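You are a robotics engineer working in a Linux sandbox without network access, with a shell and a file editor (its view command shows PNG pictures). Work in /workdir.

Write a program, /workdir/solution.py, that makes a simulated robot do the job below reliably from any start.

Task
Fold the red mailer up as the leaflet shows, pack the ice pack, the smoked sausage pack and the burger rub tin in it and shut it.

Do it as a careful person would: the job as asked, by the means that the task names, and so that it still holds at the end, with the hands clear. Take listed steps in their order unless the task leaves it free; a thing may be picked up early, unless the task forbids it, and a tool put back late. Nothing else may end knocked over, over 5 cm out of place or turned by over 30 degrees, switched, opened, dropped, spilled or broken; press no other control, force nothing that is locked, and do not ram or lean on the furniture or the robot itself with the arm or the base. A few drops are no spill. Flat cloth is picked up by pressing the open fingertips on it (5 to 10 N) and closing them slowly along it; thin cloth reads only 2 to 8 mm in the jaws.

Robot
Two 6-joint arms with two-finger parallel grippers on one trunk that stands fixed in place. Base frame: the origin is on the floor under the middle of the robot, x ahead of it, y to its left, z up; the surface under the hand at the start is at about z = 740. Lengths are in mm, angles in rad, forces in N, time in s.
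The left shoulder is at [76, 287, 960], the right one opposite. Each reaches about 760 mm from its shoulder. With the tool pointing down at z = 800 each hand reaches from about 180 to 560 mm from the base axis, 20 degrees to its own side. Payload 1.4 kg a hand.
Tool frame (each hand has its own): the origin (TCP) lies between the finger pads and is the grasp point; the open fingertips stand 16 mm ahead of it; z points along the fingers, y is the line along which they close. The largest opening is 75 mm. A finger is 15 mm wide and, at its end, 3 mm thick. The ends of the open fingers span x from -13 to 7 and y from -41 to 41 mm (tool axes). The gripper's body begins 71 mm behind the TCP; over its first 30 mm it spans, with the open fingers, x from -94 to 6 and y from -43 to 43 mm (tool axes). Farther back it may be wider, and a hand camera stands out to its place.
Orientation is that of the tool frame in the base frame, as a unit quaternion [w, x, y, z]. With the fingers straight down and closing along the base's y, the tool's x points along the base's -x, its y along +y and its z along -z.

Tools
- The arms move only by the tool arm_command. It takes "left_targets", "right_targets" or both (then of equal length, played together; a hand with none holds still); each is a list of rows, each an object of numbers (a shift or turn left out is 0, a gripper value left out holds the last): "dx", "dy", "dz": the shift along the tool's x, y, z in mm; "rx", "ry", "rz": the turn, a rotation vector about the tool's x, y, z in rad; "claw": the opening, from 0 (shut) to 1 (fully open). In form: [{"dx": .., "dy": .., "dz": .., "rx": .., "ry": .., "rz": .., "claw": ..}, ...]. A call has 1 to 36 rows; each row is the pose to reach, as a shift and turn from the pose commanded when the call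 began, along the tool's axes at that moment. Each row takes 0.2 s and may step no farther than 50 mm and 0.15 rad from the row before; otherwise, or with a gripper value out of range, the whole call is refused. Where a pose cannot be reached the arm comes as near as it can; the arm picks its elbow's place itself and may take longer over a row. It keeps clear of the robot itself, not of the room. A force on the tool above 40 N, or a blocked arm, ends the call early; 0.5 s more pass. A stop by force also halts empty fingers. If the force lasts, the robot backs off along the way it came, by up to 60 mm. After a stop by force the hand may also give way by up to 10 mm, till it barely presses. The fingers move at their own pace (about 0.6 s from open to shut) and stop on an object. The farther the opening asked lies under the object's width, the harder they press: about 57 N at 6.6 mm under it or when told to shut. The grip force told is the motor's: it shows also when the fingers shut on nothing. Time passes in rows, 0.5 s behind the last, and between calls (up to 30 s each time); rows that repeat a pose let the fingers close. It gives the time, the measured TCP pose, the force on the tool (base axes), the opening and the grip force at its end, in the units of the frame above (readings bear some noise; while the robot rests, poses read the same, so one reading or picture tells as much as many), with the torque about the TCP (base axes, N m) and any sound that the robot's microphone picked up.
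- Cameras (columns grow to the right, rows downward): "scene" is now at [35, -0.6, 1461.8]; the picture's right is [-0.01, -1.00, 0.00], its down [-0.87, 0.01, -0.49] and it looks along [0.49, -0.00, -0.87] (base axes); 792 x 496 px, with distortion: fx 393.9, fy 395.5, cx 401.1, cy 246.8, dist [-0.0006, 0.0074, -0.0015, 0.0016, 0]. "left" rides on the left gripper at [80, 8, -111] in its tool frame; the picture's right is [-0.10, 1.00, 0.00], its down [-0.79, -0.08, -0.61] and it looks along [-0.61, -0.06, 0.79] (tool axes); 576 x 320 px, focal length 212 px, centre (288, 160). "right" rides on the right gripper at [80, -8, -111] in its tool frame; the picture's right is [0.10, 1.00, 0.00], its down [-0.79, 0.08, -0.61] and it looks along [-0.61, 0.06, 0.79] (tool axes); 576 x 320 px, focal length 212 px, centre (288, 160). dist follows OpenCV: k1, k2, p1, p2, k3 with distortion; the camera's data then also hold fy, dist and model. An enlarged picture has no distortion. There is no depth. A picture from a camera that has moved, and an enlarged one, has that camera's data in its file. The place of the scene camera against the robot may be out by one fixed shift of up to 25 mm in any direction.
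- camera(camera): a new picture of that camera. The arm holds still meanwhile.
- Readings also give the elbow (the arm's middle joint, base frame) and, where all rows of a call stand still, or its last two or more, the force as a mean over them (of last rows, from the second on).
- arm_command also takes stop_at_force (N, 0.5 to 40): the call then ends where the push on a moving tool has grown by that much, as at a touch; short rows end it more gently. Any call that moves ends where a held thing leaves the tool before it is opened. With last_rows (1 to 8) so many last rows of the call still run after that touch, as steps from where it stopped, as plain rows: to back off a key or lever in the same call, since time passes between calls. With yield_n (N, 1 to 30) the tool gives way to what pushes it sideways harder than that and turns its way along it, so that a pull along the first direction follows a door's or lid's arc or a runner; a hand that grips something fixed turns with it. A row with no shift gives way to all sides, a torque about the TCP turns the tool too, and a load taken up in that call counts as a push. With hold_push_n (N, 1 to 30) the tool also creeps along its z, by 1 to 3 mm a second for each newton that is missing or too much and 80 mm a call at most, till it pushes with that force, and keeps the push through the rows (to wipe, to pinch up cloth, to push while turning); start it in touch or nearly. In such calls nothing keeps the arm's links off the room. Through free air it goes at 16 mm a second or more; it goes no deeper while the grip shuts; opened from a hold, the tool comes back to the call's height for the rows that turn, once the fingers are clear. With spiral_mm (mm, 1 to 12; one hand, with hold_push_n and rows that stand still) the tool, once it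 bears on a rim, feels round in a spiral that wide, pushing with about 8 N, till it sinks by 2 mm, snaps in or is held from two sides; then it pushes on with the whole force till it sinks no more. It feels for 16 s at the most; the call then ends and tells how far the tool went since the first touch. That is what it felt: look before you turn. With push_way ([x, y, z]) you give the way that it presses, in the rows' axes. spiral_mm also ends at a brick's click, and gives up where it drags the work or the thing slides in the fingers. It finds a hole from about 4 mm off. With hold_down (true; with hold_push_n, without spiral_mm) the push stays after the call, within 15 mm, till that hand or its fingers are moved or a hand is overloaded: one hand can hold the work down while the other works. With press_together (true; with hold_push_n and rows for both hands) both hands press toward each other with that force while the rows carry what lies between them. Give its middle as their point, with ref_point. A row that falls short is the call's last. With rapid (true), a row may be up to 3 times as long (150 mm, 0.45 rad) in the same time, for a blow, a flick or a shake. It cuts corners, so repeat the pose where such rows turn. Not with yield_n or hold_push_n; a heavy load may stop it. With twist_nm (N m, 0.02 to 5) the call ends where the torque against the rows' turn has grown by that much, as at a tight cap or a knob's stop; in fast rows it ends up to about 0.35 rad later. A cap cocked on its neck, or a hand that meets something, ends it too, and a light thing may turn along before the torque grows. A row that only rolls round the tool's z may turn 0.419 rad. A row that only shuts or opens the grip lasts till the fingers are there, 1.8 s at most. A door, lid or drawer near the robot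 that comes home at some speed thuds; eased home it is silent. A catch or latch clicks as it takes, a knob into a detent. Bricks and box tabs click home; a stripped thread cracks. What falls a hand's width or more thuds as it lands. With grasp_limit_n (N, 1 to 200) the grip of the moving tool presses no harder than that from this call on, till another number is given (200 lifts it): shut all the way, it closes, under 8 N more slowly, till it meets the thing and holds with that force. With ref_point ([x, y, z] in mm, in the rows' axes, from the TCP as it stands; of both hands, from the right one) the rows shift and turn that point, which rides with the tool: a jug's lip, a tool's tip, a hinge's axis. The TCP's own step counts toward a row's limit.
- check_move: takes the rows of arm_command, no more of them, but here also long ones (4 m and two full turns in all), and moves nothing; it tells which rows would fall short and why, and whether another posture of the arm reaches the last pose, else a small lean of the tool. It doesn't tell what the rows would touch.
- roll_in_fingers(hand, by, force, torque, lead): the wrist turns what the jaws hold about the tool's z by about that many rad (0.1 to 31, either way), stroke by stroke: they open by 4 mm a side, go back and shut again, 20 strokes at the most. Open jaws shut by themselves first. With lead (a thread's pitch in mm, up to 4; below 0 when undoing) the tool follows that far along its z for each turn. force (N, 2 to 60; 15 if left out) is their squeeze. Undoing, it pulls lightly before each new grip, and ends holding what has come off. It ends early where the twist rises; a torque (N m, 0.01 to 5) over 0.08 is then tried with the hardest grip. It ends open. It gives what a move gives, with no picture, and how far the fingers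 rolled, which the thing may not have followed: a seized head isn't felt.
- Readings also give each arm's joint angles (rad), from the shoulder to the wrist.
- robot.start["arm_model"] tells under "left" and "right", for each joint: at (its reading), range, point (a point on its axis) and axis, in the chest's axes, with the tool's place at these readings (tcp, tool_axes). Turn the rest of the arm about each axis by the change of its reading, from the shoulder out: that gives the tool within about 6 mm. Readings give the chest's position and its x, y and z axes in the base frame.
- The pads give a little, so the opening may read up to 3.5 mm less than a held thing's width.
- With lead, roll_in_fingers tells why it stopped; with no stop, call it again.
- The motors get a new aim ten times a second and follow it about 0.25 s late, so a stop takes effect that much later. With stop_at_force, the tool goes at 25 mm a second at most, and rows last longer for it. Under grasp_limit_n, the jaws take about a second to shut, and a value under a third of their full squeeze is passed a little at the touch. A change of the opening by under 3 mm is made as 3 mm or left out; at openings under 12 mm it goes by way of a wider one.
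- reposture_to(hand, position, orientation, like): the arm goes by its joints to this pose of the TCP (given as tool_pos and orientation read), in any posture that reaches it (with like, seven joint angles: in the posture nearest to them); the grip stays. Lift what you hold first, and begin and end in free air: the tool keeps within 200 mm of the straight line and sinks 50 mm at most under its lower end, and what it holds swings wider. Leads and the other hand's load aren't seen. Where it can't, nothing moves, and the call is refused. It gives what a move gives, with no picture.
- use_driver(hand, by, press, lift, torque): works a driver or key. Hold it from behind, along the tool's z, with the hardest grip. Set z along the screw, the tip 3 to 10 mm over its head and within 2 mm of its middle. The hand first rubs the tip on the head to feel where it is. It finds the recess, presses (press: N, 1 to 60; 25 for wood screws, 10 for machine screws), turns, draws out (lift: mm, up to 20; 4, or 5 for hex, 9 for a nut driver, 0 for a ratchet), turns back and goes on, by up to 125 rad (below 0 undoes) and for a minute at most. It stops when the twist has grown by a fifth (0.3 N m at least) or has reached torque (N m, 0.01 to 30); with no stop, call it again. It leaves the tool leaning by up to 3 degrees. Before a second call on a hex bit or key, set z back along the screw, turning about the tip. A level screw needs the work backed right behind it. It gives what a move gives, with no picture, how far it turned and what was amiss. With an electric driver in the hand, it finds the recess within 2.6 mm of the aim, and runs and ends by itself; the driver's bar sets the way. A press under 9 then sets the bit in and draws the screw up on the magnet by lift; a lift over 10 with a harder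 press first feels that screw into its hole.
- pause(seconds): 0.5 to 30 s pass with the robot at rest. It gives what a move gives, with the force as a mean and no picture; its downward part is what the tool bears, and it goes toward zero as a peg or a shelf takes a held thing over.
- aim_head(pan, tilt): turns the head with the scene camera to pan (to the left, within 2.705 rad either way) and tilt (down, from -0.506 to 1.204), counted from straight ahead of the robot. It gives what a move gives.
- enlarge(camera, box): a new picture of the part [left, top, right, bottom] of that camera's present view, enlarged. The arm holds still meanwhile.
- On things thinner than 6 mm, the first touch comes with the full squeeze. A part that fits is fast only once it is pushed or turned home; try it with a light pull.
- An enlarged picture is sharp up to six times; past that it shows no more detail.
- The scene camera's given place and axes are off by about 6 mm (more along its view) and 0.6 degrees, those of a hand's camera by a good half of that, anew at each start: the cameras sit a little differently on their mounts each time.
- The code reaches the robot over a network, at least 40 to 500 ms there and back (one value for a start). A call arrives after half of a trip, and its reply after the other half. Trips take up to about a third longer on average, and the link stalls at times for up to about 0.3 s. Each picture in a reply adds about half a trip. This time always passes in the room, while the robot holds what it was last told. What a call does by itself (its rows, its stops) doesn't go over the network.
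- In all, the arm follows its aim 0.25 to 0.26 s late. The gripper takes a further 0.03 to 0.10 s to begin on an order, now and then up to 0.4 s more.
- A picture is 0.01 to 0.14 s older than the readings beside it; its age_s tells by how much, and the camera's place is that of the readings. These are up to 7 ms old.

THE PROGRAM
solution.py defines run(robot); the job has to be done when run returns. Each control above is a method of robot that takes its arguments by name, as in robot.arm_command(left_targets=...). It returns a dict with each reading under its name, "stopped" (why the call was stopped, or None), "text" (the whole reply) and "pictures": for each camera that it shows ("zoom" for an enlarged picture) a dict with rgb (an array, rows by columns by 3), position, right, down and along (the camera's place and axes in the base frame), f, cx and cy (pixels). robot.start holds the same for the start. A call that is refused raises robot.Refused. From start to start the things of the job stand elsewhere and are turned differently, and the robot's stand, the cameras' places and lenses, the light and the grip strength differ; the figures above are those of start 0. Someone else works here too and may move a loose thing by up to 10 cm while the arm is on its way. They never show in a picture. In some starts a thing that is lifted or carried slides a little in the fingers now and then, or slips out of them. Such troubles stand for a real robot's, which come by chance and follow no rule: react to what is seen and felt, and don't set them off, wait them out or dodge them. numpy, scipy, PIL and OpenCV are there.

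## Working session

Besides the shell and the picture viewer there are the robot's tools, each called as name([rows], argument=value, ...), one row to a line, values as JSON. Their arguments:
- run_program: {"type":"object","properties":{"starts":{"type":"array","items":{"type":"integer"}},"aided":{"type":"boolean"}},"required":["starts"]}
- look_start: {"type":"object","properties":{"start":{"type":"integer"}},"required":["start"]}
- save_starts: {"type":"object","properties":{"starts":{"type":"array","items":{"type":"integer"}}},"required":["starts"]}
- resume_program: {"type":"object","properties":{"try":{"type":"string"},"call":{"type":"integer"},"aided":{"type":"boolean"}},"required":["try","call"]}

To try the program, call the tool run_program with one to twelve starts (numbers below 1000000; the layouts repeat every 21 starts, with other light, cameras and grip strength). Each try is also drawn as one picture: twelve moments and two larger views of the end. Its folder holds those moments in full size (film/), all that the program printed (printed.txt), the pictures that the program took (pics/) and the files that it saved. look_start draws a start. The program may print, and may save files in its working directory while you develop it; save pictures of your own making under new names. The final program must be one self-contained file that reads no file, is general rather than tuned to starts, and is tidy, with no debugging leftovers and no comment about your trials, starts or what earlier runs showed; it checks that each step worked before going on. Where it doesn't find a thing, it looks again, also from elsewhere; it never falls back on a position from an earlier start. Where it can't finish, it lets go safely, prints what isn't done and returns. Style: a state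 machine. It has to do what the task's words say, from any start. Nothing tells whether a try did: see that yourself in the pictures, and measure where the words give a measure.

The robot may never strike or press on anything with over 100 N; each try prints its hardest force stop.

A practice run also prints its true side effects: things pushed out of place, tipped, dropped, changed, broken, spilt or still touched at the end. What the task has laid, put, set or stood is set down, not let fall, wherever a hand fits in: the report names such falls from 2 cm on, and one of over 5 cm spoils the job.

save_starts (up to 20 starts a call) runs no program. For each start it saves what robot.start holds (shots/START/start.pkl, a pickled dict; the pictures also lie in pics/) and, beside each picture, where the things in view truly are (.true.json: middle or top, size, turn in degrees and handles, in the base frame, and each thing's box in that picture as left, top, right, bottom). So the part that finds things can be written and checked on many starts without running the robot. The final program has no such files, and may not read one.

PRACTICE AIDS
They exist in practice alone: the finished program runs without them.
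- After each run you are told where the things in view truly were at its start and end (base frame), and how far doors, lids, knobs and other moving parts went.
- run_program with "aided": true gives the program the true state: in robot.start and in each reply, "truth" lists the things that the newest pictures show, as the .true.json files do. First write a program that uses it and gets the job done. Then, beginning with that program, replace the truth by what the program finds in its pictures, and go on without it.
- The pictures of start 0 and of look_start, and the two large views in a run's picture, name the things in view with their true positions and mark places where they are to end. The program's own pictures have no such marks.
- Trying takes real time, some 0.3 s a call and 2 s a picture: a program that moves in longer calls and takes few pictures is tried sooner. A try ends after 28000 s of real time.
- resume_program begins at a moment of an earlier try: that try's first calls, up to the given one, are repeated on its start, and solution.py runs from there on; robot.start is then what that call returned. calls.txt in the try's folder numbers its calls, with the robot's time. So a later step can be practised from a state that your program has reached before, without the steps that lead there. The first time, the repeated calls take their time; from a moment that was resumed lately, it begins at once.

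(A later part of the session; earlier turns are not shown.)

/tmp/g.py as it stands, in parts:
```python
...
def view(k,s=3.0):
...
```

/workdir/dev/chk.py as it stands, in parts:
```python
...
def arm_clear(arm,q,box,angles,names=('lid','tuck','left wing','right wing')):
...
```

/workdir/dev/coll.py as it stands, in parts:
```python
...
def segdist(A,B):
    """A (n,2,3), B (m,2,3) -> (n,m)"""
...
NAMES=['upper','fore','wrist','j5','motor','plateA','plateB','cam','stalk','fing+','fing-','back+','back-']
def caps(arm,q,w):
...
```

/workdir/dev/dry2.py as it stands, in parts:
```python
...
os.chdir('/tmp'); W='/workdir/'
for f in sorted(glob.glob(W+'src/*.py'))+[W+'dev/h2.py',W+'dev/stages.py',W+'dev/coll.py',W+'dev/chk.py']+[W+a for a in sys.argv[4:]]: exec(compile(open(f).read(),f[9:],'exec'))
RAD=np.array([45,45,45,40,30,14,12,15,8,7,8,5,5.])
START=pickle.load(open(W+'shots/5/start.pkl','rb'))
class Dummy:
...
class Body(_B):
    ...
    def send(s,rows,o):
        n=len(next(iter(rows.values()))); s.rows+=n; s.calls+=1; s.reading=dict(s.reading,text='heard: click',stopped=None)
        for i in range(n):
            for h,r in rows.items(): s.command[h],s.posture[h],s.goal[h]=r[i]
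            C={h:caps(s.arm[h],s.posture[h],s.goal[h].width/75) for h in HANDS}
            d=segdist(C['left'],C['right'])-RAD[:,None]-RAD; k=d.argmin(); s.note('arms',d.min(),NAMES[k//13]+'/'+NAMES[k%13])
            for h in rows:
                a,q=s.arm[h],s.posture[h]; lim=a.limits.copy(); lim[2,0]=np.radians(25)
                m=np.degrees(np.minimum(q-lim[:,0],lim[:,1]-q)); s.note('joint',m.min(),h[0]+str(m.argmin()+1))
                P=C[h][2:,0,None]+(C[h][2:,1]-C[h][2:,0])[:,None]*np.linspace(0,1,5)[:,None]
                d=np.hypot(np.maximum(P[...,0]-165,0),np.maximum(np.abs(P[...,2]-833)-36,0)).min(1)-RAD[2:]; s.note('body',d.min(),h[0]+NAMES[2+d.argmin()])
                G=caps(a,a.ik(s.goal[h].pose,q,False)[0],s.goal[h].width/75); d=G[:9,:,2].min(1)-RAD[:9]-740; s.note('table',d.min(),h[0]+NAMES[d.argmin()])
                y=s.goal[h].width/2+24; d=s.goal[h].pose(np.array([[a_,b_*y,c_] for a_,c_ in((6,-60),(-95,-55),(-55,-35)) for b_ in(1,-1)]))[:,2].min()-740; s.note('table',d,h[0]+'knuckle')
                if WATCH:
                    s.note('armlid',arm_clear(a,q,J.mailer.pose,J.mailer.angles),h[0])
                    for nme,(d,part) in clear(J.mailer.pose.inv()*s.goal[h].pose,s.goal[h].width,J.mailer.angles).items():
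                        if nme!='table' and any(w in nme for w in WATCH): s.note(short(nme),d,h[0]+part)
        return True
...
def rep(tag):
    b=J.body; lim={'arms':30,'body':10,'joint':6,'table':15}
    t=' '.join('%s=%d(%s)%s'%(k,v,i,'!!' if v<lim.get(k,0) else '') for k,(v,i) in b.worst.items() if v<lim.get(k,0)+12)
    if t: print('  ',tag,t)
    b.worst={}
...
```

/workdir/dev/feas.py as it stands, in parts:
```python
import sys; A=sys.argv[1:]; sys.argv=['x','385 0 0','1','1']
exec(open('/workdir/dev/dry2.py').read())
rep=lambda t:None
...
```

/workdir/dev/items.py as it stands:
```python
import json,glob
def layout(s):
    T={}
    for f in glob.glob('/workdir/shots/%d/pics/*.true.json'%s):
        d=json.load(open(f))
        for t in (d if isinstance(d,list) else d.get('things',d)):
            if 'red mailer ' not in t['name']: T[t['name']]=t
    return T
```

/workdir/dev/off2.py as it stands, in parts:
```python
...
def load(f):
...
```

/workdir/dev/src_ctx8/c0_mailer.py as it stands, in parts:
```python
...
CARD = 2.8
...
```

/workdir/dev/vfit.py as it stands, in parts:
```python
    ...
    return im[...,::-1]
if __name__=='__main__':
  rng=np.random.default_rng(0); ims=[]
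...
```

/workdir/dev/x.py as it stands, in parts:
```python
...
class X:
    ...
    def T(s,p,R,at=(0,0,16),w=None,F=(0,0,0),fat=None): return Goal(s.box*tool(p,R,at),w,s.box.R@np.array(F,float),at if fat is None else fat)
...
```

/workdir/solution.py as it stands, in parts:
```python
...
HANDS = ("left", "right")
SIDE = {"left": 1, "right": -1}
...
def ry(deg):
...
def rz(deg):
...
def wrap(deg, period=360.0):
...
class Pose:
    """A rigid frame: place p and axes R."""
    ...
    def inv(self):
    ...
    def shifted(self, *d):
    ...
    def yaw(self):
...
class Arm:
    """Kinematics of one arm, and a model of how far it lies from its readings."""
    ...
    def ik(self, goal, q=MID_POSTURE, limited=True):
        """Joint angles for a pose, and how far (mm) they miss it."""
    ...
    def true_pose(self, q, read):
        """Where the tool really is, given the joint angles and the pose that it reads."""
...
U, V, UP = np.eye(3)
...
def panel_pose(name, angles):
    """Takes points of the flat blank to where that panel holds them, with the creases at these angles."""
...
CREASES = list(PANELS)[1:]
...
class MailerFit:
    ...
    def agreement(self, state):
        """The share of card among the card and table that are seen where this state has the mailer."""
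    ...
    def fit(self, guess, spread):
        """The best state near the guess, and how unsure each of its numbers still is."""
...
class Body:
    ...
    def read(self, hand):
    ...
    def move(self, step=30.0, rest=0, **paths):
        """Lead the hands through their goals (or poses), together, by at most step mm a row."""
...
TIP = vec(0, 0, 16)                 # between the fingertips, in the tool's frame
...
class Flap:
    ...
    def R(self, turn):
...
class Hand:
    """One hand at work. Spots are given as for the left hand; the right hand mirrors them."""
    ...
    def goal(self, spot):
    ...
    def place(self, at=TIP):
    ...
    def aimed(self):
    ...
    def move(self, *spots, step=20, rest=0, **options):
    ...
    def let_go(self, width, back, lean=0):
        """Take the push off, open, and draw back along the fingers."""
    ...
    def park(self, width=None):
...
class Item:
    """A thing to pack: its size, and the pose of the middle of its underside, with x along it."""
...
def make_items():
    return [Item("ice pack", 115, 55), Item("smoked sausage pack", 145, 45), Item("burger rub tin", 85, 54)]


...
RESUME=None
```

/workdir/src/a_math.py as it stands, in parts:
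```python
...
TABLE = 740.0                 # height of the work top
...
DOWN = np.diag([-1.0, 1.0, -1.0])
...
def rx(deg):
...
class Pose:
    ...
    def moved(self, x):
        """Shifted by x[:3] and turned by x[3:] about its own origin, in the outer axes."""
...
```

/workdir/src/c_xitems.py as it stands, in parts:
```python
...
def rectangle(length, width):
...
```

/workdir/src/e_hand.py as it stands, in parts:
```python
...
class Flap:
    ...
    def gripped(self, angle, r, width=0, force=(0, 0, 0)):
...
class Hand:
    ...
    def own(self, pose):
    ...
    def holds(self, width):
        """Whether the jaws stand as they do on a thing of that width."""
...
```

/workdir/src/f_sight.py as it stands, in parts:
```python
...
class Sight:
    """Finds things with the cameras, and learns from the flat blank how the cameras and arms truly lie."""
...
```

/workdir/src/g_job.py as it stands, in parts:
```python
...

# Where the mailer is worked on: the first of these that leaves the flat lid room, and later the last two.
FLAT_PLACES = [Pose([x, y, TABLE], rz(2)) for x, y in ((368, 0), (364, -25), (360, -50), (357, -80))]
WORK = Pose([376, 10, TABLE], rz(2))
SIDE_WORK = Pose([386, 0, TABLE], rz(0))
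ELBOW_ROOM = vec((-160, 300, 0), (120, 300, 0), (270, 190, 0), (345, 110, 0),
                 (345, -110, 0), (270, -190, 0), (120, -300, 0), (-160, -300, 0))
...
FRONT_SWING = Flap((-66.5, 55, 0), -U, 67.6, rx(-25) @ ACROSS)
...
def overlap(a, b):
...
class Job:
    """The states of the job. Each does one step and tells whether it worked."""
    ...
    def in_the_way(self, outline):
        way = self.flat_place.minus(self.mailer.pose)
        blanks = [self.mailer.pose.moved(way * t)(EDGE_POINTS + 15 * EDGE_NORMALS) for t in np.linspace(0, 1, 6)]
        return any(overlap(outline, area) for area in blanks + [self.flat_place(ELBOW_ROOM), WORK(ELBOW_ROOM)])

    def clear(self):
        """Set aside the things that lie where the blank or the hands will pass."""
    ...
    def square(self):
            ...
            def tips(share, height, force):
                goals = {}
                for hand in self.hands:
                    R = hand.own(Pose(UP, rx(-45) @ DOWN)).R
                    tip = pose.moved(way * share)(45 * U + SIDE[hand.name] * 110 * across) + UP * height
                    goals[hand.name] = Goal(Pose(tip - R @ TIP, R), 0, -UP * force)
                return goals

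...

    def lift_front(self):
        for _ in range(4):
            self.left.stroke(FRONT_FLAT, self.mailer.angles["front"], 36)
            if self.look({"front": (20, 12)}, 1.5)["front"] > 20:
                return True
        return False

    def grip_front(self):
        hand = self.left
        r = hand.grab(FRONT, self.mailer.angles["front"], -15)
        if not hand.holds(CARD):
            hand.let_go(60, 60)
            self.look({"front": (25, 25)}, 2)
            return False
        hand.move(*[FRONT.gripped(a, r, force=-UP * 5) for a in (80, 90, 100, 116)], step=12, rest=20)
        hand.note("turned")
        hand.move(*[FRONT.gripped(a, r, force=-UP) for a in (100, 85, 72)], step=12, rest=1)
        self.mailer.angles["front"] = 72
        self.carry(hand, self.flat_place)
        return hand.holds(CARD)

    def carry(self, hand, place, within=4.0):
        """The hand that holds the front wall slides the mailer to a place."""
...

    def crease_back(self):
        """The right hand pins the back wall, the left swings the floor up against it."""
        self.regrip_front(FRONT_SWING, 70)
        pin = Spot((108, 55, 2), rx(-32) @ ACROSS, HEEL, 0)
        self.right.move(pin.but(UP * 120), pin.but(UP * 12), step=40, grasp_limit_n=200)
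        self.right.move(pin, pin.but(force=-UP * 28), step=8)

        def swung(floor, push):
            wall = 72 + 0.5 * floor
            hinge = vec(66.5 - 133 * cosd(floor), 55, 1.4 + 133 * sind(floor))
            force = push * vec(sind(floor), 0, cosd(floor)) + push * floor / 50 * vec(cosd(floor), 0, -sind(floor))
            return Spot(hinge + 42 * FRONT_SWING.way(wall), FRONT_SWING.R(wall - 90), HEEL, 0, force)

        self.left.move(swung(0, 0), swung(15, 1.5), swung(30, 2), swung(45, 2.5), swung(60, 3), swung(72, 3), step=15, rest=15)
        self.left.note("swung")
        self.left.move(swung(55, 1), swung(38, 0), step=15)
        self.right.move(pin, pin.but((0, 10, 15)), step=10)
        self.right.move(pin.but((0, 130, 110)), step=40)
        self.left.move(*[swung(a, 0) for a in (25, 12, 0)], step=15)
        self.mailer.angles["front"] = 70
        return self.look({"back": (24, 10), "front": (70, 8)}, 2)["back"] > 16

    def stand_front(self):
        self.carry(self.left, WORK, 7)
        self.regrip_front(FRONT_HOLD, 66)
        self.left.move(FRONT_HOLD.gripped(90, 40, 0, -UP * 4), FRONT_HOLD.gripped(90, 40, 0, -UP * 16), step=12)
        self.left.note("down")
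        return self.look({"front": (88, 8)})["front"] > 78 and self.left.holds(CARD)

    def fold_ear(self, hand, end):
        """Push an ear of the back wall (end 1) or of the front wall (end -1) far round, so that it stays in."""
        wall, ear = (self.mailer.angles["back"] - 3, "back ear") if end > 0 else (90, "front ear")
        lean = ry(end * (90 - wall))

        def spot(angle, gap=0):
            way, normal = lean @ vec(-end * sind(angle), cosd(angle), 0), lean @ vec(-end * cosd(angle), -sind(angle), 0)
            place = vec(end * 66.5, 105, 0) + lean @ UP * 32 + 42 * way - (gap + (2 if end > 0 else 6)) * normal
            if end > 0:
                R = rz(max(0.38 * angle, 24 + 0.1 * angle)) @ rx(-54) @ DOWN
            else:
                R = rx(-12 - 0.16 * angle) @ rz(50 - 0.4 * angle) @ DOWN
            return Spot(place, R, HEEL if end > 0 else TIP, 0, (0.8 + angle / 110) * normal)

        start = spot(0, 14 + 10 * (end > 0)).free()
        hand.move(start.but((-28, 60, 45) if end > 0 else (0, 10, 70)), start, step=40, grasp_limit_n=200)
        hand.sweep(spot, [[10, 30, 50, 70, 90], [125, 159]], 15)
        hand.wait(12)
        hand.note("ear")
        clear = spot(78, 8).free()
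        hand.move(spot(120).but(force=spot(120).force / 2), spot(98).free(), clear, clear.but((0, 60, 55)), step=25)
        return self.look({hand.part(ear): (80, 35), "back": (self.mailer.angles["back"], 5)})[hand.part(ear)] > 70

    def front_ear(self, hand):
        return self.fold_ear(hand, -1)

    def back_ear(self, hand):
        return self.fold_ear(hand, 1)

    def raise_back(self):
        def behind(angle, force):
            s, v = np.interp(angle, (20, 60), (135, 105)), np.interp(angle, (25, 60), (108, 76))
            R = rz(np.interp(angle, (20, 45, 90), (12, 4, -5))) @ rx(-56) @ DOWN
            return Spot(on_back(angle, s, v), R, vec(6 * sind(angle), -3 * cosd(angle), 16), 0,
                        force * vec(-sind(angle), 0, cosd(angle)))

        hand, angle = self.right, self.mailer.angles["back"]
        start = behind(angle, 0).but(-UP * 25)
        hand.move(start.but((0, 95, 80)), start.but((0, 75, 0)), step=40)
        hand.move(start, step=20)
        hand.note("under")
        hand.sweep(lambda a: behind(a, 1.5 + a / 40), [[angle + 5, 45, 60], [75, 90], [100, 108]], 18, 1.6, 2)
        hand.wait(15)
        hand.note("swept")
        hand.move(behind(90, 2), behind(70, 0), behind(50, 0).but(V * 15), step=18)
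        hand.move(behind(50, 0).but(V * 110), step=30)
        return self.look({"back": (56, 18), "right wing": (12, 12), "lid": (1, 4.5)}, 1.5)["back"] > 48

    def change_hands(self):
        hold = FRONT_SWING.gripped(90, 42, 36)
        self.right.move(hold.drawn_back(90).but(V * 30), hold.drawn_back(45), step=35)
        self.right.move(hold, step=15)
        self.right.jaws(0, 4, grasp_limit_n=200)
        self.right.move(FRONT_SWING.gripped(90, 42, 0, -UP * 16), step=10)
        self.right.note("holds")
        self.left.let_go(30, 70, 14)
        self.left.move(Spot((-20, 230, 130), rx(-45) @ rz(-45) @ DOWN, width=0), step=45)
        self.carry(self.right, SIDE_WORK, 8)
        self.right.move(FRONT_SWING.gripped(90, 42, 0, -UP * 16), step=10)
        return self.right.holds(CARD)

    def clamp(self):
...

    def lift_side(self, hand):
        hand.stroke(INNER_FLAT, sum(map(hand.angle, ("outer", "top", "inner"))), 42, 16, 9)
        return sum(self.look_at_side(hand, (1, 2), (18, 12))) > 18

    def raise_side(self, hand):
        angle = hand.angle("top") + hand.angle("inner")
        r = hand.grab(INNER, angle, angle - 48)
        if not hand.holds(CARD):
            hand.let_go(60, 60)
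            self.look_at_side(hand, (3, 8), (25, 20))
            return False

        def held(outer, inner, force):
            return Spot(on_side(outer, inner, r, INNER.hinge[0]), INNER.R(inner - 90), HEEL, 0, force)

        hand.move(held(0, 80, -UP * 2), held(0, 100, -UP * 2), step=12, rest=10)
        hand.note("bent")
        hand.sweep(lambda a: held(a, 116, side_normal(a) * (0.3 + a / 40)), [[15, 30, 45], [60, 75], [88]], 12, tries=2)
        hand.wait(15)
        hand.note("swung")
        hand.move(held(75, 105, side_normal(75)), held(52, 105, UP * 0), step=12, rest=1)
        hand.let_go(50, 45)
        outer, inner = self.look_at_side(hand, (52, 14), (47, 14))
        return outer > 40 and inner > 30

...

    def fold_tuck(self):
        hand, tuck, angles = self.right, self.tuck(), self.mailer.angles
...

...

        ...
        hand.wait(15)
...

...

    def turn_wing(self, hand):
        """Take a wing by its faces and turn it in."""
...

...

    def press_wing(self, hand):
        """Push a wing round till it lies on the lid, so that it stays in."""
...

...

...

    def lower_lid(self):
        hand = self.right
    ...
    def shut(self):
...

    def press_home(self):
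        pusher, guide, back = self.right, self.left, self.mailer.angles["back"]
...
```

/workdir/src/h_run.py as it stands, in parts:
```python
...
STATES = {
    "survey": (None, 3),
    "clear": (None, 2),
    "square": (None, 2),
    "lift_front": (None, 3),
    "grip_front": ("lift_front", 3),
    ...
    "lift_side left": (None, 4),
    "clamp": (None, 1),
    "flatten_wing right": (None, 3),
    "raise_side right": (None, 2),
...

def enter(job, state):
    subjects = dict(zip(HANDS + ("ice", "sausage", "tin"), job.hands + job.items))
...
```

```bash
cd /workdir; python3 - <<'E'
s=open('src/h_run.py').read()
i=s.index('def enter(')
s=s[:i]+'''class Machine:
    def __init__(self, robot):
        self.robot, self.job = robot, Job(robot)
        self.to_do, self.tries = list(STATES), Counter()

    def enter(self, state):
        subjects = dict(zip(HANDS + ("ice", "sausage", "tin"), self.job.hands + self.job.items))
        step, *words = state.split()
        try:
            return getattr(self.job, step)(*[subjects[word] for word in words])
        except (OutOfReach, self.robot.Refused) as trouble:
            print("%s: %s" % (state, trouble))
            return False

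    def advance(self):
        """Do the next state. Tells whether the job can go on."""
        state, order = self.to_do[0], list(STATES)
        fallback, limit = STATES[state]
        self.tries[state] += 1
        if self.enter(state):
            self.to_do.pop(0)
            return True
        self.to_do = order[order.index(fallback or state):]
        return self.tries[state] < limit


def run(robot):
    machine = Machine(robot)
    while machine.to_do:
        if not machine.advance():
            machine.job.give_up()
            print("Not done: " + ", ".join(machine.to_do))
            return
    print("The mailer is folded, packed and shut.")
'''
open('src/h_run.py','w').write(s)
E
cat >> src/g_job.py <<'E'

    def give_up(self):
        for hand in self.hands:
            try:
                hand.let_go(min(75, hand.width() + 25), 60)
                hand.park()
            except (OutOfReach, self.body.robot.Refused):
                print("The %s hand has no way back." % hand.name)
E
cat > dev/h3.py <<'E'

import json, pickle, time, traceback, base64, zlib, sys
np.set_printoptions(precision=1, suppress=True, linewidth=220)
LOG = open('log.txt', 'w')
def say(*a): print(*a, file=LOG, flush=True)
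TN={'front':'front wall','back':'back wall','lid':'lid','tuck':'tuck flap'}
for _h in HANDS: TN.update({_h+' front ear':_h+' front ear',_h+' back ear':_h+' back ear',_h+' outer':_h+' outer wall',_h+' top':_h+' wall top',_h+' inner':_h+' inner wall',_h+' wing':_h+' lid wing'})
def short(n): return ''.join(w[0].upper() for w in n.split()[:-1])+n.split()[-1]
class Spy:
    def __init__(s, robot):
        s._r = robot; s.start = robot.start; s.Refused = robot.Refused; s.T = {}; s.n = 0; s.clock = 0; s.new={}; s.said={}; s.off=Pose(np.zeros(3),np.eye(3)); s.note(robot.start)
    def note(s, r):
        if r.get('truth'): s.new = {t['name'].replace('red mailer ', ''): t for t in r['truth']}; s.T.update(s.new)
        s.clock = r.get('clock', s.clock)
    def __getattr__(s, name):
        f = getattr(s._r, name)
        def g(**k):
            s.n += 1; r = f(**k); s.note(r)
            if r.get('stopped'): say('  STOP', s.n, r['stopped'])
            extra = [l[:300] for l in r['text'].split('\n') if 'sound' in l or 'heard' in l or 'of reach' in l]
            if extra: say('  TEXT', s.n, extra)
            return r
        return g
    def angles(s): return {k:s.T[t]['now'] for k,t in TN.items() if t in s.T}
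    def box(s): m=s.T['red mailer']; return s.off*Pose([*m['centre'][:2],740],rz(m['yaw']+90))
    def item(s,name): t=s.T[name]; return s.off*Pose([*t['centre'][:2],740],rz(t['yaw']))
    def tab(s,h):
        a=s.angles()
        if not a: return ''
        p=panel_pose(h+' inner',a)([35,SIDE[h]*252.5,1.4])
        return 'o%.1f t%.1f i%.1f tab %.1f,%.1f'%(a[h+' outer'],a[h+' top'],a[h+' inner'],abs(p[1]),p[2])
    def changes(s):
        if 'red mailer' not in s.T: return ''
        m=s.T['red mailer']; now={short(k):round(v) for k,v in s.angles().items()}; out=[]
        for k,v in now.items():
            if abs(v-s.said.get(k,0))>=2: out.append('%s=%d'%(k,v)); s.said[k]=v
        b=s.box(); p=np.array([*b.p[:2],m['centre'][2]-740,b.yaw(),m.get('tilt') or 0])
        if np.abs(p-s.said.get('@',0)).max()>=1.5: out.append('@%d,%d,%d,%d t%d'%tuple(p)); s.said['@']=p
        for k in ('ice pack','smoked sausage pack','burger rub tin'):
            if k in s.T:
                t=s.T[k]; b=s.item(k); p=np.array([*b.p[:2],t['centre'][2]-740,b.yaw(),t.get('tilt') or 0])
                if np.abs(p-s.said.get(k,0)).max()>=2.5: out.append(k[:3]+'@%d,%d,%d,%d t%d'%tuple(p)); s.said[k]=p
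        return ' '.join(out)
def save(name, view): cv2.imwrite(name + '.jpg', view.rgb[..., ::-1], [cv2.IMWRITE_JPEG_QUALITY, 95])
def plain(o):
    if isinstance(o,dict): return {k:plain(v) for k,v in o.items() if k not in('robot','pictures','truth','last','sightings','tip_sightings','text') and not (k in('body','mailer') and 'flat_place' not in o) and not (k in HANDS and 'flat_place' in o)}
    if isinstance(o,(list,tuple)): return type(o)(plain(v) for v in o)
    if isinstance(o,View): return {'__c':'View',**plain(dict(o.__dict__,rgb=np.zeros_like(o.rgb) if o.rgb is not None else None))}
    if type(o).__name__ in globals() and hasattr(o,'__dict__') and not isinstance(o,Counter): return {'__c':type(o).__name__,**plain(o.__dict__)}
    return o
def unplain(o):
    if isinstance(o,dict):
        d={k:unplain(v) for k,v in o.items() if k!='__c'}
        if '__c' not in o: return d
        c=globals()[o['__c']]; r=c.__new__(c); r.__dict__.update(d); return r
    if isinstance(o,(list,tuple)): return type(o)(unplain(v) for v in o)
    return o
def fmt(v): return ','.join('%.0f'%a for a in v)
def hand_note(s,tag,at=TIP):
    b=s.body; M=s.mirror; g=M@s.mailer.pose.inv()(s.aimed()(M@at)); p=s.place(at)
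    say(b.robot.n,s.name[0],tag,'at',fmt(p),'err',fmt(p-g),'F',fmt(M@s.mailer.pose.R.T@b.reading[s.name+'_wrist_force']),'w%.0f/%.0f'%(s.width(),b.reading[s.name+'_grasp_force']),'|',b.robot.changes())
Hand.note=hand_note
_look=Sight.look
def look(s,expected=None,slack=1.0):
    r=s.body.robot; m=s.mailer; _look(s,expected,slack); fit,guess,spread,state=s.last; t=''
    true=None
    if 'red mailer' in r.T:
        b,a=r.box(),r.angles(); true=np.r_[b.p[:2],b.yaw(),[a[c] for c in CREASES]]; e=state-true; e[2]=wrap(e[2])
        t='d%.1f,%.1f,%.1f '%tuple(e[:3])+' '.join('%s%+.0f'%(short(c),e[3+k]) for k,c in enumerate(CREASES) if abs(e[3+k])>3.5)
    else: t=' '.join('%s=%d'%(short(c),m.angles[c]) for c in (expected or {}))+' @%s,%.0f'%(fmt(state[:2]),state[2])
    v=fit.view; save('%04d_scene'%r.n,v); pickle.dump(dict(pose=plain(v.pose),f=v.f,centre=v.centre,guess=guess,spread=spread,state=state,true=true,colour=s.table_colour,tilt=r.T.get('red mailer',{}).get('tilt')),open('%04d_scene.pkl'%r.n,'wb'))
    say(r.n,'look',t,'ag%.2f'%fit.agreement(state),'|',r.changes())
Sight.look=look
def _wrap_after(name):
    f=getattr(Sight,name)
    def g(s,*a):
        o=f(s,*a); r=s.body.robot
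        if 'red mailer' in r.T and s.mailer.pose is not None:
            r.off=Pose(np.zeros(3),np.eye(3)); r.off=s.mailer.pose*r.box().inv(); say(r.n,name,'off',r.off([400,0,0])-[400,0,0],'%.1f'%r.off.yaw())
        return o
    setattr(Sight,name,g)
_wrap_after('find_blank'); _wrap_after('recentre')
_search=Item.search
def search(s,view,colour,middle,reach,least):
    p=_search(s,view,colour,middle,reach,least); r=SPY[0]; t=''
    if p is not None and s.name in r.T: b=r.item(s.name); t='d%s,%.0f'%(fmt((p.p-b.p)[:2]),wrap(p.yaw()-b.yaw(),180))
    say(r.n,'search',s.name[:3],'%.2f'%s.score,t,'' if p is None else '@%s,%.0f'%(fmt(p.p[:2]),p.yaw()))
    save('%04d_%s'%(r.n,s.name[:3]),view); pickle.dump(dict(pose=plain(view.pose),f=view.f,centre=view.centre,colour=colour,middle=middle,true=plain(r.item(s.name)) if s.name in r.T else None),open('%04d_%s.pkl'%(r.n,s.name[:3]),'wb'))
    return p
Item.search=search
SPY=[None]
def run(robot):
    r=SPY[0]=Spy(robot)
    try:
        m=Machine(r)
        key=round(robot.start['clock'],2) if RESUME else None
        if RESUME:
            ds=[pickle.loads(zlib.decompress(base64.b64decode(x))) for x in RESUME]
            d=min(ds,key=lambda d:np.abs(np.r_[d['j']]-np.r_[robot.start['left_joint angles'],robot.start['right_joint angles']]).sum())
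    except Exception:
        if not RESUME: raise
        ds=[pickle.loads(zlib.decompress(base64.b64decode(x))) for x in RESUME]
        d=min(ds,key=lambda d:np.abs(np.r_[d['j']]-np.r_[robot.start['left_joint angles'],robot.start['right_joint angles']]).sum()); m=Machine.__new__(Machine); m.robot=r
    try:
        if RESUME:
            j=m.job=unplain(d['x']); j.body.robot=r; r.n,r.T,r.off=d['n'],d['T'],unplain(d['off']); r.changes(); j.left,j.right=j.hands
            for h in j.hands+[j.sight]: h.body,h.mailer=j.body,j.mailer
            order=list(STATES); m.to_do=order[order.index(FROM or d['next']):]; m.tries=Counter()
        k=0
        while m.to_do and m.to_do[0]!=UNTIL:
            st=m.to_do[0]; t0=time.process_time(); go=m.advance(); k+=1; ok=st not in m.to_do; b=m.job.body
            pickle.dump({'x':plain(m.job),'n':r.n,'T':r.T,'off':plain(r.off),'next':m.to_do and m.to_do[0],'j':list(b.reading['left_joint angles'])+list(b.reading['right_joint angles'])},open('ck%d.pk'%r.n,'wb'))
            say('==',st,'ok' if ok else 'FAILED','call',r.n,'t%.0f'%r.clock,'cpu%.0f'%(time.process_time()-t0))
            if not go: say('GAVE UP'); break
    except Exception: say('EXC',[l.strip()[-40:] for l in traceback.format_exc().split('\n') if 'line' in l][1:6],traceback.format_exc().split('\n')[-2][:400])
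_print=print
def print(*a,**k):
    if 'file' in k: _print(*a,**k)
    else: say('PRINT',*[str(x)[:400] for x in a])
E
cat > tools/mk3.sh <<'E'
#!/bin/bash
# mk3.sh UNTIL_STATE [-r "RUNDIR:CALL ..." [FROM_STATE]]
cd /workdir; U=$1; shift; R="RESUME=None"; F=""
if [ "$1" = -r ]; then R=$(python3 -c "
import glob,base64,zlib,sys
print('RESUME=',[base64.b64encode(zlib.compress(open(glob.glob('runs/%s*/ck%s.pk'%tuple(a.split(':')))[0],'rb').read())) for a in '$2'.split()])"); F=$3; fi
(cat $(ls src/*.py | LC_ALL=C sort) dev/h3.py $X; echo "UNTIL='$U'; FROM='$F'"; echo "$R") > solution.py; python3 -m py_compile solution.py
E
chmod +x tools/mk3.sh
cat > dev/dry3.py <<'E'
# offline dry run: python3 dev/dry3.py "x y yaw,..." first_state until_state [start numbers of run 057 for calibration]
import sys,pickle,glob,os
os.chdir('/tmp'); W='/workdir/'
for f in sorted(glob.glob(W+'src/*.py'))+[W+'dev/coll.py',W+'dev/chk.py']: exec(compile(open(f).read(),f[9:],'exec'))
import traceback
RAD=np.array([45,45,45,40,30,14,12,15,8,7,8,5,5.])
START=pickle.load(open(W+'shots/5/start.pkl','rb'))
class Dummy:
    n=0;clock=0;T={};start=START;Refused=KeyboardInterrupt
    def tab(s,h): return ''
    def __getattr__(s,k): return lambda **a: {'text':''}
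_B=Body
def true_q(a,pose,q): return a.ik(pose.shifted(-a.terms[22:25]),q,a.limits+np.radians([-12,12]))[0]
class Body(_B):
    def __init__(s,r):
        _B.__init__(s,r); s.worst={}; s.rows=0; s.calls=0
    def pose(s,h): return s.goal[h].pose if hasattr(s,'goal') else _B.pose(s,h)
    def joints(s,h): return s.posture[h] if hasattr(s,'goal') else _B.joints(s,h)
    def width(s,h): return s.goal[h].width if hasattr(s,'goal') else 75
    def scene(s,*a): pass
    def note(s,k,v,info):
        if v<s.worst.get(k,(1e9,))[0]: s.worst[k]=(v,info)
    def send(s,rows,o):
        n=len(next(iter(rows.values()))); s.rows+=n; s.calls+=1; s.reading=dict(s.reading,text='heard: click',stopped=None)
        if J.state.startswith('lock'): s.clicks+=1
        for i in range(n):
            for h,r in rows.items(): s.command[h],s.posture[h],s.goal[h]=r[i]
            C={h:caps(s.arm[h],s.posture[h],s.goal[h].width/75) for h in HANDS}
            d=segdist(C['left'],C['right'])-RAD[:,None]-RAD; k=d.argmin(); s.note('arms',d.min(),NAMES[k//13]+'/'+NAMES[k%13])
            for h in rows:
                a,q=s.arm[h],s.posture[h]; lim=a.limits.copy(); lim[2,0]=np.radians(25)
                m=np.degrees(np.minimum(q-lim[:,0],lim[:,1]-q)); s.note('joint',m.min(),h[0]+str(m.argmin()+1))
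                P=C[h][2:,0,None]+(C[h][2:,1]-C[h][2:,0])[:,None]*np.linspace(0,1,5)[:,None]
                d=np.hypot(np.maximum(P[...,0]-165,0),np.maximum(np.abs(P[...,2]-833)-36,0)).min(1)-RAD[2:]; s.note('body',d.min(),h[0]+NAMES[2+d.argmin()])
                G=caps(a,true_q(a,s.goal[h].pose,q),s.goal[h].width/75); d=G[:9,:,2].min(1)-RAD[:9]-740; s.note('table',d.min(),h[0]+NAMES[d.argmin()])
                y=s.goal[h].width/2+24; d=s.goal[h].pose(np.array([[a_,b_*y,c_] for a_,c_ in((6,-60),(-95,-55),(-55,-35)) for b_ in(1,-1)]))[:,2].min()-740; s.note('table',d,h[0]+'knuckle')
                if LEAFON and h=='left':
                    for k,l in LEAF.items(): d,n_=leaf_dist(G,l); s.note('L%d'%k,d-10,n_)
                if WATCH:
                    s.note('armlid',arm_clear(a,q,J.mailer.pose,J.mailer.angles),h[0])
                    for nme,(d,part) in clear(J.mailer.pose.inv()*s.goal[h].pose,s.goal[h].width,J.mailer.angles).items():
                        if nme!='table' and any(w in nme for w in WATCH): s.note(short(nme),d,h[0]+part)
        return True
_aim=Arm.aim
def aim(s,*a):
    o=_aim(s,*a)
    if s.given>1 and J and not J.probing: J.body.note('given',-s.given,s.name[0])
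    return o
Arm.aim=aim
_reaches=Body.reaches
def reaches(s,*a):
    J.probing=True; o=_reaches(s,*a); J.probing=False; return o
Body.reaches=reaches
LEAF={14:(626,395,-105),18:(590,462,-83),7:(620,483,-107),8:(688,397,-102)}; LEAFON=os.environ.get('LEAF')
def leaf_dist(K,l):
    F=Pose([l[0],l[1],740],rz(l[2]+90))*Pose([-96,0,0],ry(-63))
    P=F.inv()(K[:,0,None]+(K[:,1]-K[:,0])[:,None]*np.linspace(0,1,8)[:,None])
    d=np.linalg.norm(P-np.clip(P,[0,-210,-3],[297,210,0]),axis=-1).min(1)-RAD; return d.min(),NAMES[d.argmin()]
WATCH=os.environ.get('WATCH','').split(',') if os.environ.get('WATCH') else []
SLACK=float(os.environ.get('SLACK',6))
def rep(tag):
    b=J.body; lim={'arms':30,'body':10,'joint':2,'table':15,'given':-3}
    t=' '.join('%s=%d(%s)%s'%(k,v,i,'!!' if v<lim.get(k,0) else '') for k,(v,i) in b.worst.items() if v<lim.get(k,0)+SLACK)
    if t: print('  ',J.state,':',tag,t)
    b.worst={}
Hand.note=lambda s,tag,*a: rep(s.name[0]+' '+tag)
Hand.holds=lambda s,w: True
AFTER={'lift_front':{'front':22},'grip_front':{'front':70},'crease_back':{'back':24},'stand_front':{'front':88},'raise_back':{'back':58,'right wing':18},'clamp':{'back':90}}
for h in HANDS: AFTER['lift_side '+h]={h+' inner':22}; AFTER['raise_side '+h]={h+' inner':50,h+' outer':53}; AFTER['turn_wing '+h]={h+' wing':47}; AFTER['press_wing '+h]={h+' wing':98}; AFTER['front_ear '+h]={h+' front ear':86}; AFTER['back_ear '+h]={h+' back ear':86}
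AFTER['flatten_wing right']={'right wing':0}; AFTER['fold_tuck']={'tuck':78}; AFTER['lower_lid']={'lid':50}; AFTER['shut']={'lid':76,'tuck':100}; AFTER['press_home']={'lid':91}
def look(s,expected=None,slack=1):
    rep('look')
    for k,(v,_) in (expected or {}).items(): s.mailer.angles[k]=AFTER.get(J.state,{}).get(k,v)
Sight.look=look
IT={'ice pack':(523,-243,84),'smoked sausage pack':(309,390,0),'burger rub tin':(394,-354,-58)}
def find(s,i): i.pose=i.pose or Pose([*IT[i.name][:2],740],rz(IT[i.name][2])); i.score=1; return True
Sight.find=find; Sight.find_below=lambda s,h,i:i.pose; Sight.bare=lambda s,p:np.ones(len(p),bool); Job.in_box=lambda s,i:i.pose
J=None
def dry(pose,first,until,terms=None):
    global J
    m=Machine(Dummy()); J=m.job; J.state=''; J.probing=False
    if terms:
        for h in HANDS: J.body.arm[h].terms=np.array(terms[h]); J.body.recal=None; J.body.goal[h].pose=J.body.arm[h].true_pose(J.body.posture[h],J.body.command[h])
    J.mailer.pose=Pose([pose[0],pose[1],740],rz(pose[2])); J.flat_place=FLAT_PLACES[int(os.environ.get('FP',0))]; J.body.move(45,left=J.left.parking,right=J.right.parking); J.body.worst={}; order=list(STATES)
    for i,st in enumerate(order[:order.index(until) if until in order else None]):
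        if i>=order.index(first):
            J.state=st; r0=J.body.rows
            try:
                subjects = dict(zip(HANDS + ("ice", "sausage", "tin"), J.hands + J.items)); step,*words=st.split()
                ok=getattr(J,step)(*[subjects[w] for w in words]); rep('end')
                if not ok: print('  FALSE',st)
            except OutOfReach as e: print('  FAIL',st,e,[l.strip()[-40:] for l in traceback.format_exc().split('\n') if 'src/' in l][:2]); break
        J.mailer.angles.update(AFTER.get(st,{}))
    print('  rows',J.body.rows,'calls',J.body.calls)
if __name__=='__main__':
    TERMS=pickle.load(open(W+'dev/terms.pkl','rb')) if len(sys.argv)>4 else {}
    for s in sys.argv[4:] or [None]:
        for pose in sys.argv[1].split(','):
            print('box',pose,'cal',s); dry([float(a) for a in pose.split()],sys.argv[2],sys.argv[3],s and TERMS[int(s)])
E
time LEAF=1 python3 dev/dry3.py "392 21 9" square end
```

```text
box 392 21 9 cal None
   square : look L14=-24(plateA)!! L18=0(j5)!! L7=-23(j5)!!
   lift_front : look table=13(lknuckle)!!
   raise_back : r under joint=4(r3)
   lift_side right : look table=5(rknuckle)!!
   back_ear left : l sweep 90 lag -0.0 f 1.6 L14=-22(plateA)!! L18=-19(plateA)!! L7=-39(j5)!!
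   lift_side left : look table=5(lknuckle)!!
   clamp : r behind joint=4(r4)
   clamp : look joint=2(r4)
   pack sausage : l over 1.00 [0. 0.] body=0(lcam)!!
   pack sausage : l picked body=-12(lcam)!!
   pack sausage : l placed body=-3(lcam)!!
  rows 2180 calls 317
real	0m5.505s
user	0m5.431s
sys	0m0.129s
```

```bash
cd /workdir; cat > /tmp/t1.py <<'E'
import sys; sys.argv=['x']; __name__='m'
exec(open('/workdir/dev/dry3.py').read())
_s=Body.send
def send(s,rows,o):
    if J.state==ST and 'left' in rows:
        for _,q,g in rows['left']:
            G=caps(s.arm['left'],true_q(s.arm['left'],g.pose,q),g.width/75)
            print(np.round(J.mailer.pose.inv()(g.pose(TIP))),[(k,int(leaf_dist(G,l)[0]),leaf_dist(G,l)[1]) for k,l in LEAF.items() if leaf_dist(G,l)[0]<30])
    return _s(s,rows,o)
Body.send=send
ST='back_ear left'; dry((386,0,0),'lift_side right','front_ear left')
E
python3 /tmp/t1.py | head -60; python3 - <<'E'
exec(open('/workdir/dev/items.py').read())
for s in (7,14,18): 
    T=layout(s); print(s,{k:(v['centre'],v.get('size'),v['yaw']) for k,v in T.items() if 'leaf' in k})
E
```

```text
   lift_side right : look table=5(rknuckle)!!
[-10. 228. 123.] []
[  1. 225. 115.] []
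[ 11. 223. 108.] []
[ 21. 221. 101.] []
[ 32. 219.  94.] []
[ 42. 217.  86.] [(7, 26, 'plateA')]
[ 52. 215.  79.] [(7, 17, 'plateA')]
[ 63. 213.  71.] [(7, 8, 'back+')]
[ 73. 211.  64.] [(7, -1, 'back+')]
[ 84. 209.  56.] [(14, 22, 'back+'), (18, 28, 'plateA'), (7, -4, 'plateA')]
[ 93. 189.  41.] [(14, 2, 'back+'), (18, 15, 'plateA'), (7, -7, 'plateA')]
[102. 169.  26.] [(14, -12, 'plateA'), (18, 2, 'plateA'), (7, -11, 'j5')]
[112. 149.  11.] [(14, -4, 'motor'), (18, -9, 'plateA'), (7, -29, 'j5'), (8, 25, 'back+')]
[103. 149.  17.] [(14, -12, 'plateA'), (18, 0, 'plateA'), (7, -18, 'j5')]
[ 94. 149.  23.] [(14, -10, 'plateA'), (18, 11, 'plateA'), (7, -7, 'j5')]
[ 86. 149.  29.] [(14, -4, 'back+'), (18, 22, 'plateA'), (7, 3, 'j5')]
[ 74. 145.  37.] [(14, 11, 'back+'), (7, 22, 'j5')]
[ 65. 136.  44.] [(14, 23, 'back+')]
[ 58. 124.  48.] []
[ 55. 110.  50.] []
[58. 99. 48.] []
[60. 87. 47.] []
[67. 79. 41.] []
[74. 72. 36.] []
[74. 72. 36.] []
[74. 72. 36.] []
[74. 72. 36.] []
[74. 72. 36.] []
[74. 72. 36.] []
[74. 72. 36.] []
[74. 72. 36.] []
[74. 72. 36.] []
[74. 72. 36.] []
[74. 72. 36.] []
[74. 72. 36.] []
[74. 72. 36.] []
[74. 72. 36.] []
[69. 78. 40.] []
[64. 84. 44.] []
[58. 90. 48.] []
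[57. 97. 49.] []
[ 55. 105.  50.] []
[ 58. 127.  49.] []
[ 58. 142.  62.] []
[ 58. 157.  76.] []
[ 58. 172.  90.] []
[ 58. 187. 104.] []
  rows 167 calls 24
7 {}
14 {}
18 {}
```

```bash
cd /workdir; cat > /tmp/t2.py <<'E'
import sys; sys.argv=['x']; __name__='m'
import os; os.environ['LEAF']='1'
exec(open('/workdir/dev/dry3.py').read())
for p in ((376,-40,0),(370,-40,-6),(370,-40,6),(366,-50,0),(376,-30,-8)):
    print(p); dry(p,'back_ear left','clamp')
E
python3 /tmp/t2.py
```

```text
(376, -40, 0)
   back_ear left : l sweep 90 lag -0.0 f 1.6 L14=-22(plateA)!! L18=0(plateA) L7=-15(j5)!!
   lift_side left : look table=5(lknuckle)!!
  rows 170 calls 20
(370, -40, -6)
   back_ear left : l sweep 90 lag -0.0 f 1.6 L14=-33(j5)!! L18=-5(plateA)!! L7=-33(j5)!! L8=0(plateA)!!
   lift_side left : look table=5(lknuckle)!!
  rows 169 calls 20
(370, -40, 6)
   back_ear left : l sweep 90 lag -0.0 f 1.6 L14=-15(back+)!!
   lift_side left : look table=5(lknuckle)!!
  rows 170 calls 20
(366, -50, 0)
   back_ear left : l sweep 90 lag -0.0 f 1.6 L14=-24(plateA)!! L7=-2(j5)!!
   lift_side left : look table=5(lknuckle)!!
  rows 170 calls 20
(376, -30, -8)
   back_ear left : l sweep 90 lag -0.0 f 1.6 L14=-48(j5)!! L18=-22(j5)!! L7=-49(j5)!! L8=-13(plateA)!!
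   back_ear left : look L14=3(plateA)
   lift_side left : look table=5(lknuckle)!!
  rows 169 calls 20
```

```bash
cd /workdir; sed -i 's/R = rz(max(0.38 \* angle, 24 + 0.1 \* angle))/R = rz(max(0.38 * angle, 28 + 0.06 * angle))/' src/g_job.py; cat > /tmp/t2.py <<'E'
import sys; sys.argv=['x']; __name__='m'
import os; os.environ['LEAF']='1'
exec(open('/workdir/dev/dry3.py').read())
for p in ((366,-60,6),(366,-70,6),(360,-60,8),(360,-70,4),(356,-50,10),(356,-70,10)):
    print(p); SIDE_WORK=Pose([*p[:2],740],rz(p[2])); dry((376,10,2),'lift_side right','clamp')
E
python3 /tmp/t2.py | grep -v knuckle
```

```text
(366, -60, 6)
   back_ear left : l sweep 90 lag -0.0 f 1.6 L14=-2(plateA)!!
  rows 289 calls 39
(366, -70, 6)
   back_ear left : l sweep 90 lag -0.0 f 1.6 L14=-3(plateA)!!
  rows 290 calls 39
(360, -60, 8)
  rows 290 calls 39
(360, -70, 4)
   back_ear left : l sweep 90 lag -0.0 f 1.6 L14=-6(plateA)!!
  rows 290 calls 39
(356, -50, 10)
   front_ear left : l sweep 159 lag -0.0 f 2.2 body=15(lcam)
   front_ear left : l ear body=15(lcam)
  rows 289 calls 39
(356, -70, 10)
   front_ear left : l sweep 159 lag -0.0 f 2.2 body=15(lcam)
   front_ear left : l ear body=15(lcam)
  rows 290 calls 39
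```

```bash
cd /workdir; python3 - <<'E'
s=open('src/g_job.py').read()
s=s.replace('''SIDE_WORK = Pose(''','''EAR_WORK = Pose([360, -60, TABLE], rz(8))
SIDE_WORK = Pose(''')
s=s.replace("and later the last two.","and later the others.")
s=s.replace("R = hand.own(Pose(UP, rx(-45) @ DOWN)).R","R = hand.own(Pose(UP, rz(35) @ rx(-45) @ DOWN)).R")
s=s.replace('''        self.carry(self.right, SIDE_WORK, 8)
        self.right.move(FRONT_SWING.gripped(90, 42, 0, -UP * 16), step=10)
        return self.right.holds(CARD)
''','''        return self.shift_to(EAR_WORK)

    def centre(self):
        return self.shift_to(SIDE_WORK)

    def shift_to(self, place):
        self.carry(self.right, place, 6)
        self.right.move(FRONT_SWING.gripped(90, 42, 0, -UP * 16), step=10)
        return self.right.holds(CARD)
''')
s=s.replace('''        return any(overlap(outline, area) for area in blanks + [self.flat_place(ELBOW_ROOM), WORK(ELBOW_ROOM)])''','''        areas = blanks + [self.flat_place(ELBOW_ROOM), WORK(ELBOW_ROOM), EAR_WORK(rectangle(170, 530))]
        return any(overlap(outline, area) for area in areas)''')
open('src/g_job.py','w').write(s)
s=open('src/h_run.py').read()
s=s.replace('''    "clamp":''','''    "centre": (None, 1),
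    "clamp":''')
open('src/h_run.py','w').write(s)
E
LEAF=1 python3 dev/dry3.py "395 51 4,314 -102 -5,384 -9 -83,285 -121 17,455 -21 -52" square lift_front; python3 dev/dry3.py "368 0 2" lift_front end| grep -v knuckle
```

```text
box 395 51 4 cal None
  rows 70 calls 7
box 314 -102 -5 cal None
  rows 78 calls 7
box 384 -9 -83 cal None
  rows 196 calls 19
box 285 -121 17 cal None
   square : look body=-1(lcam)!!
  rows 78 calls 7
box 455 -21 -52 cal None
   square : look L14=-7(wrist)!!
   square : look L14=1(plateA)
  rows 138 calls 13
box 368 0 2 cal None
   raise_back : r under joint=4(r3)
   clamp : r behind joint=4(r4)
   clamp : look joint=2(r4)
   pack sausage : l over 1.00 [0. 0.] body=0(lcam)!!
   pack sausage : l picked body=-12(lcam)!!
   pack sausage : l placed body=-3(lcam)!!
  rows 2141 calls 312
```

```bash
cd /workdir; python3 - <<'E'
s=open('src/g_job.py').read()
s=s.replace('''                    R = hand.own(Pose(UP, rz(35) @ rx(-45) @ DOWN)).R
                    tip = pose.moved(way * share)(45 * U + SIDE[hand.name] * 110 * across) + UP * height
''','''                    tip = pose.moved(way * share)(45 * U + SIDE[hand.name] * 110 * across) + UP * height
                    R = hand.own(Pose(UP, rz(np.interp(pose.p[0], (290, 350), (5, 35))) @ rx(-45) @ DOWN)).R
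''')
open('src/g_job.py','w').write(s)
E
LEAF=1 python3 dev/dry3.py "314 -102 -5,285 -121 17,308 8 8,326 10 -4,350 -140 -18" square lift_front; tools/mk3.sh end
```

```text
box 314 -102 -5 cal None
  rows 74 calls 7
box 285 -121 17 cal None
   square : look L14=-24(j5)!! L18=0(j5) L7=-19(j5)!!
  rows 72 calls 7
box 308 8 8 cal None
   square : look L14=-10(plateA)!!
  rows 64 calls 7
box 326 10 -4 cal None
  rows 67 calls 7
box 350 -140 -18 cal None
  rows 81 calls 7
```

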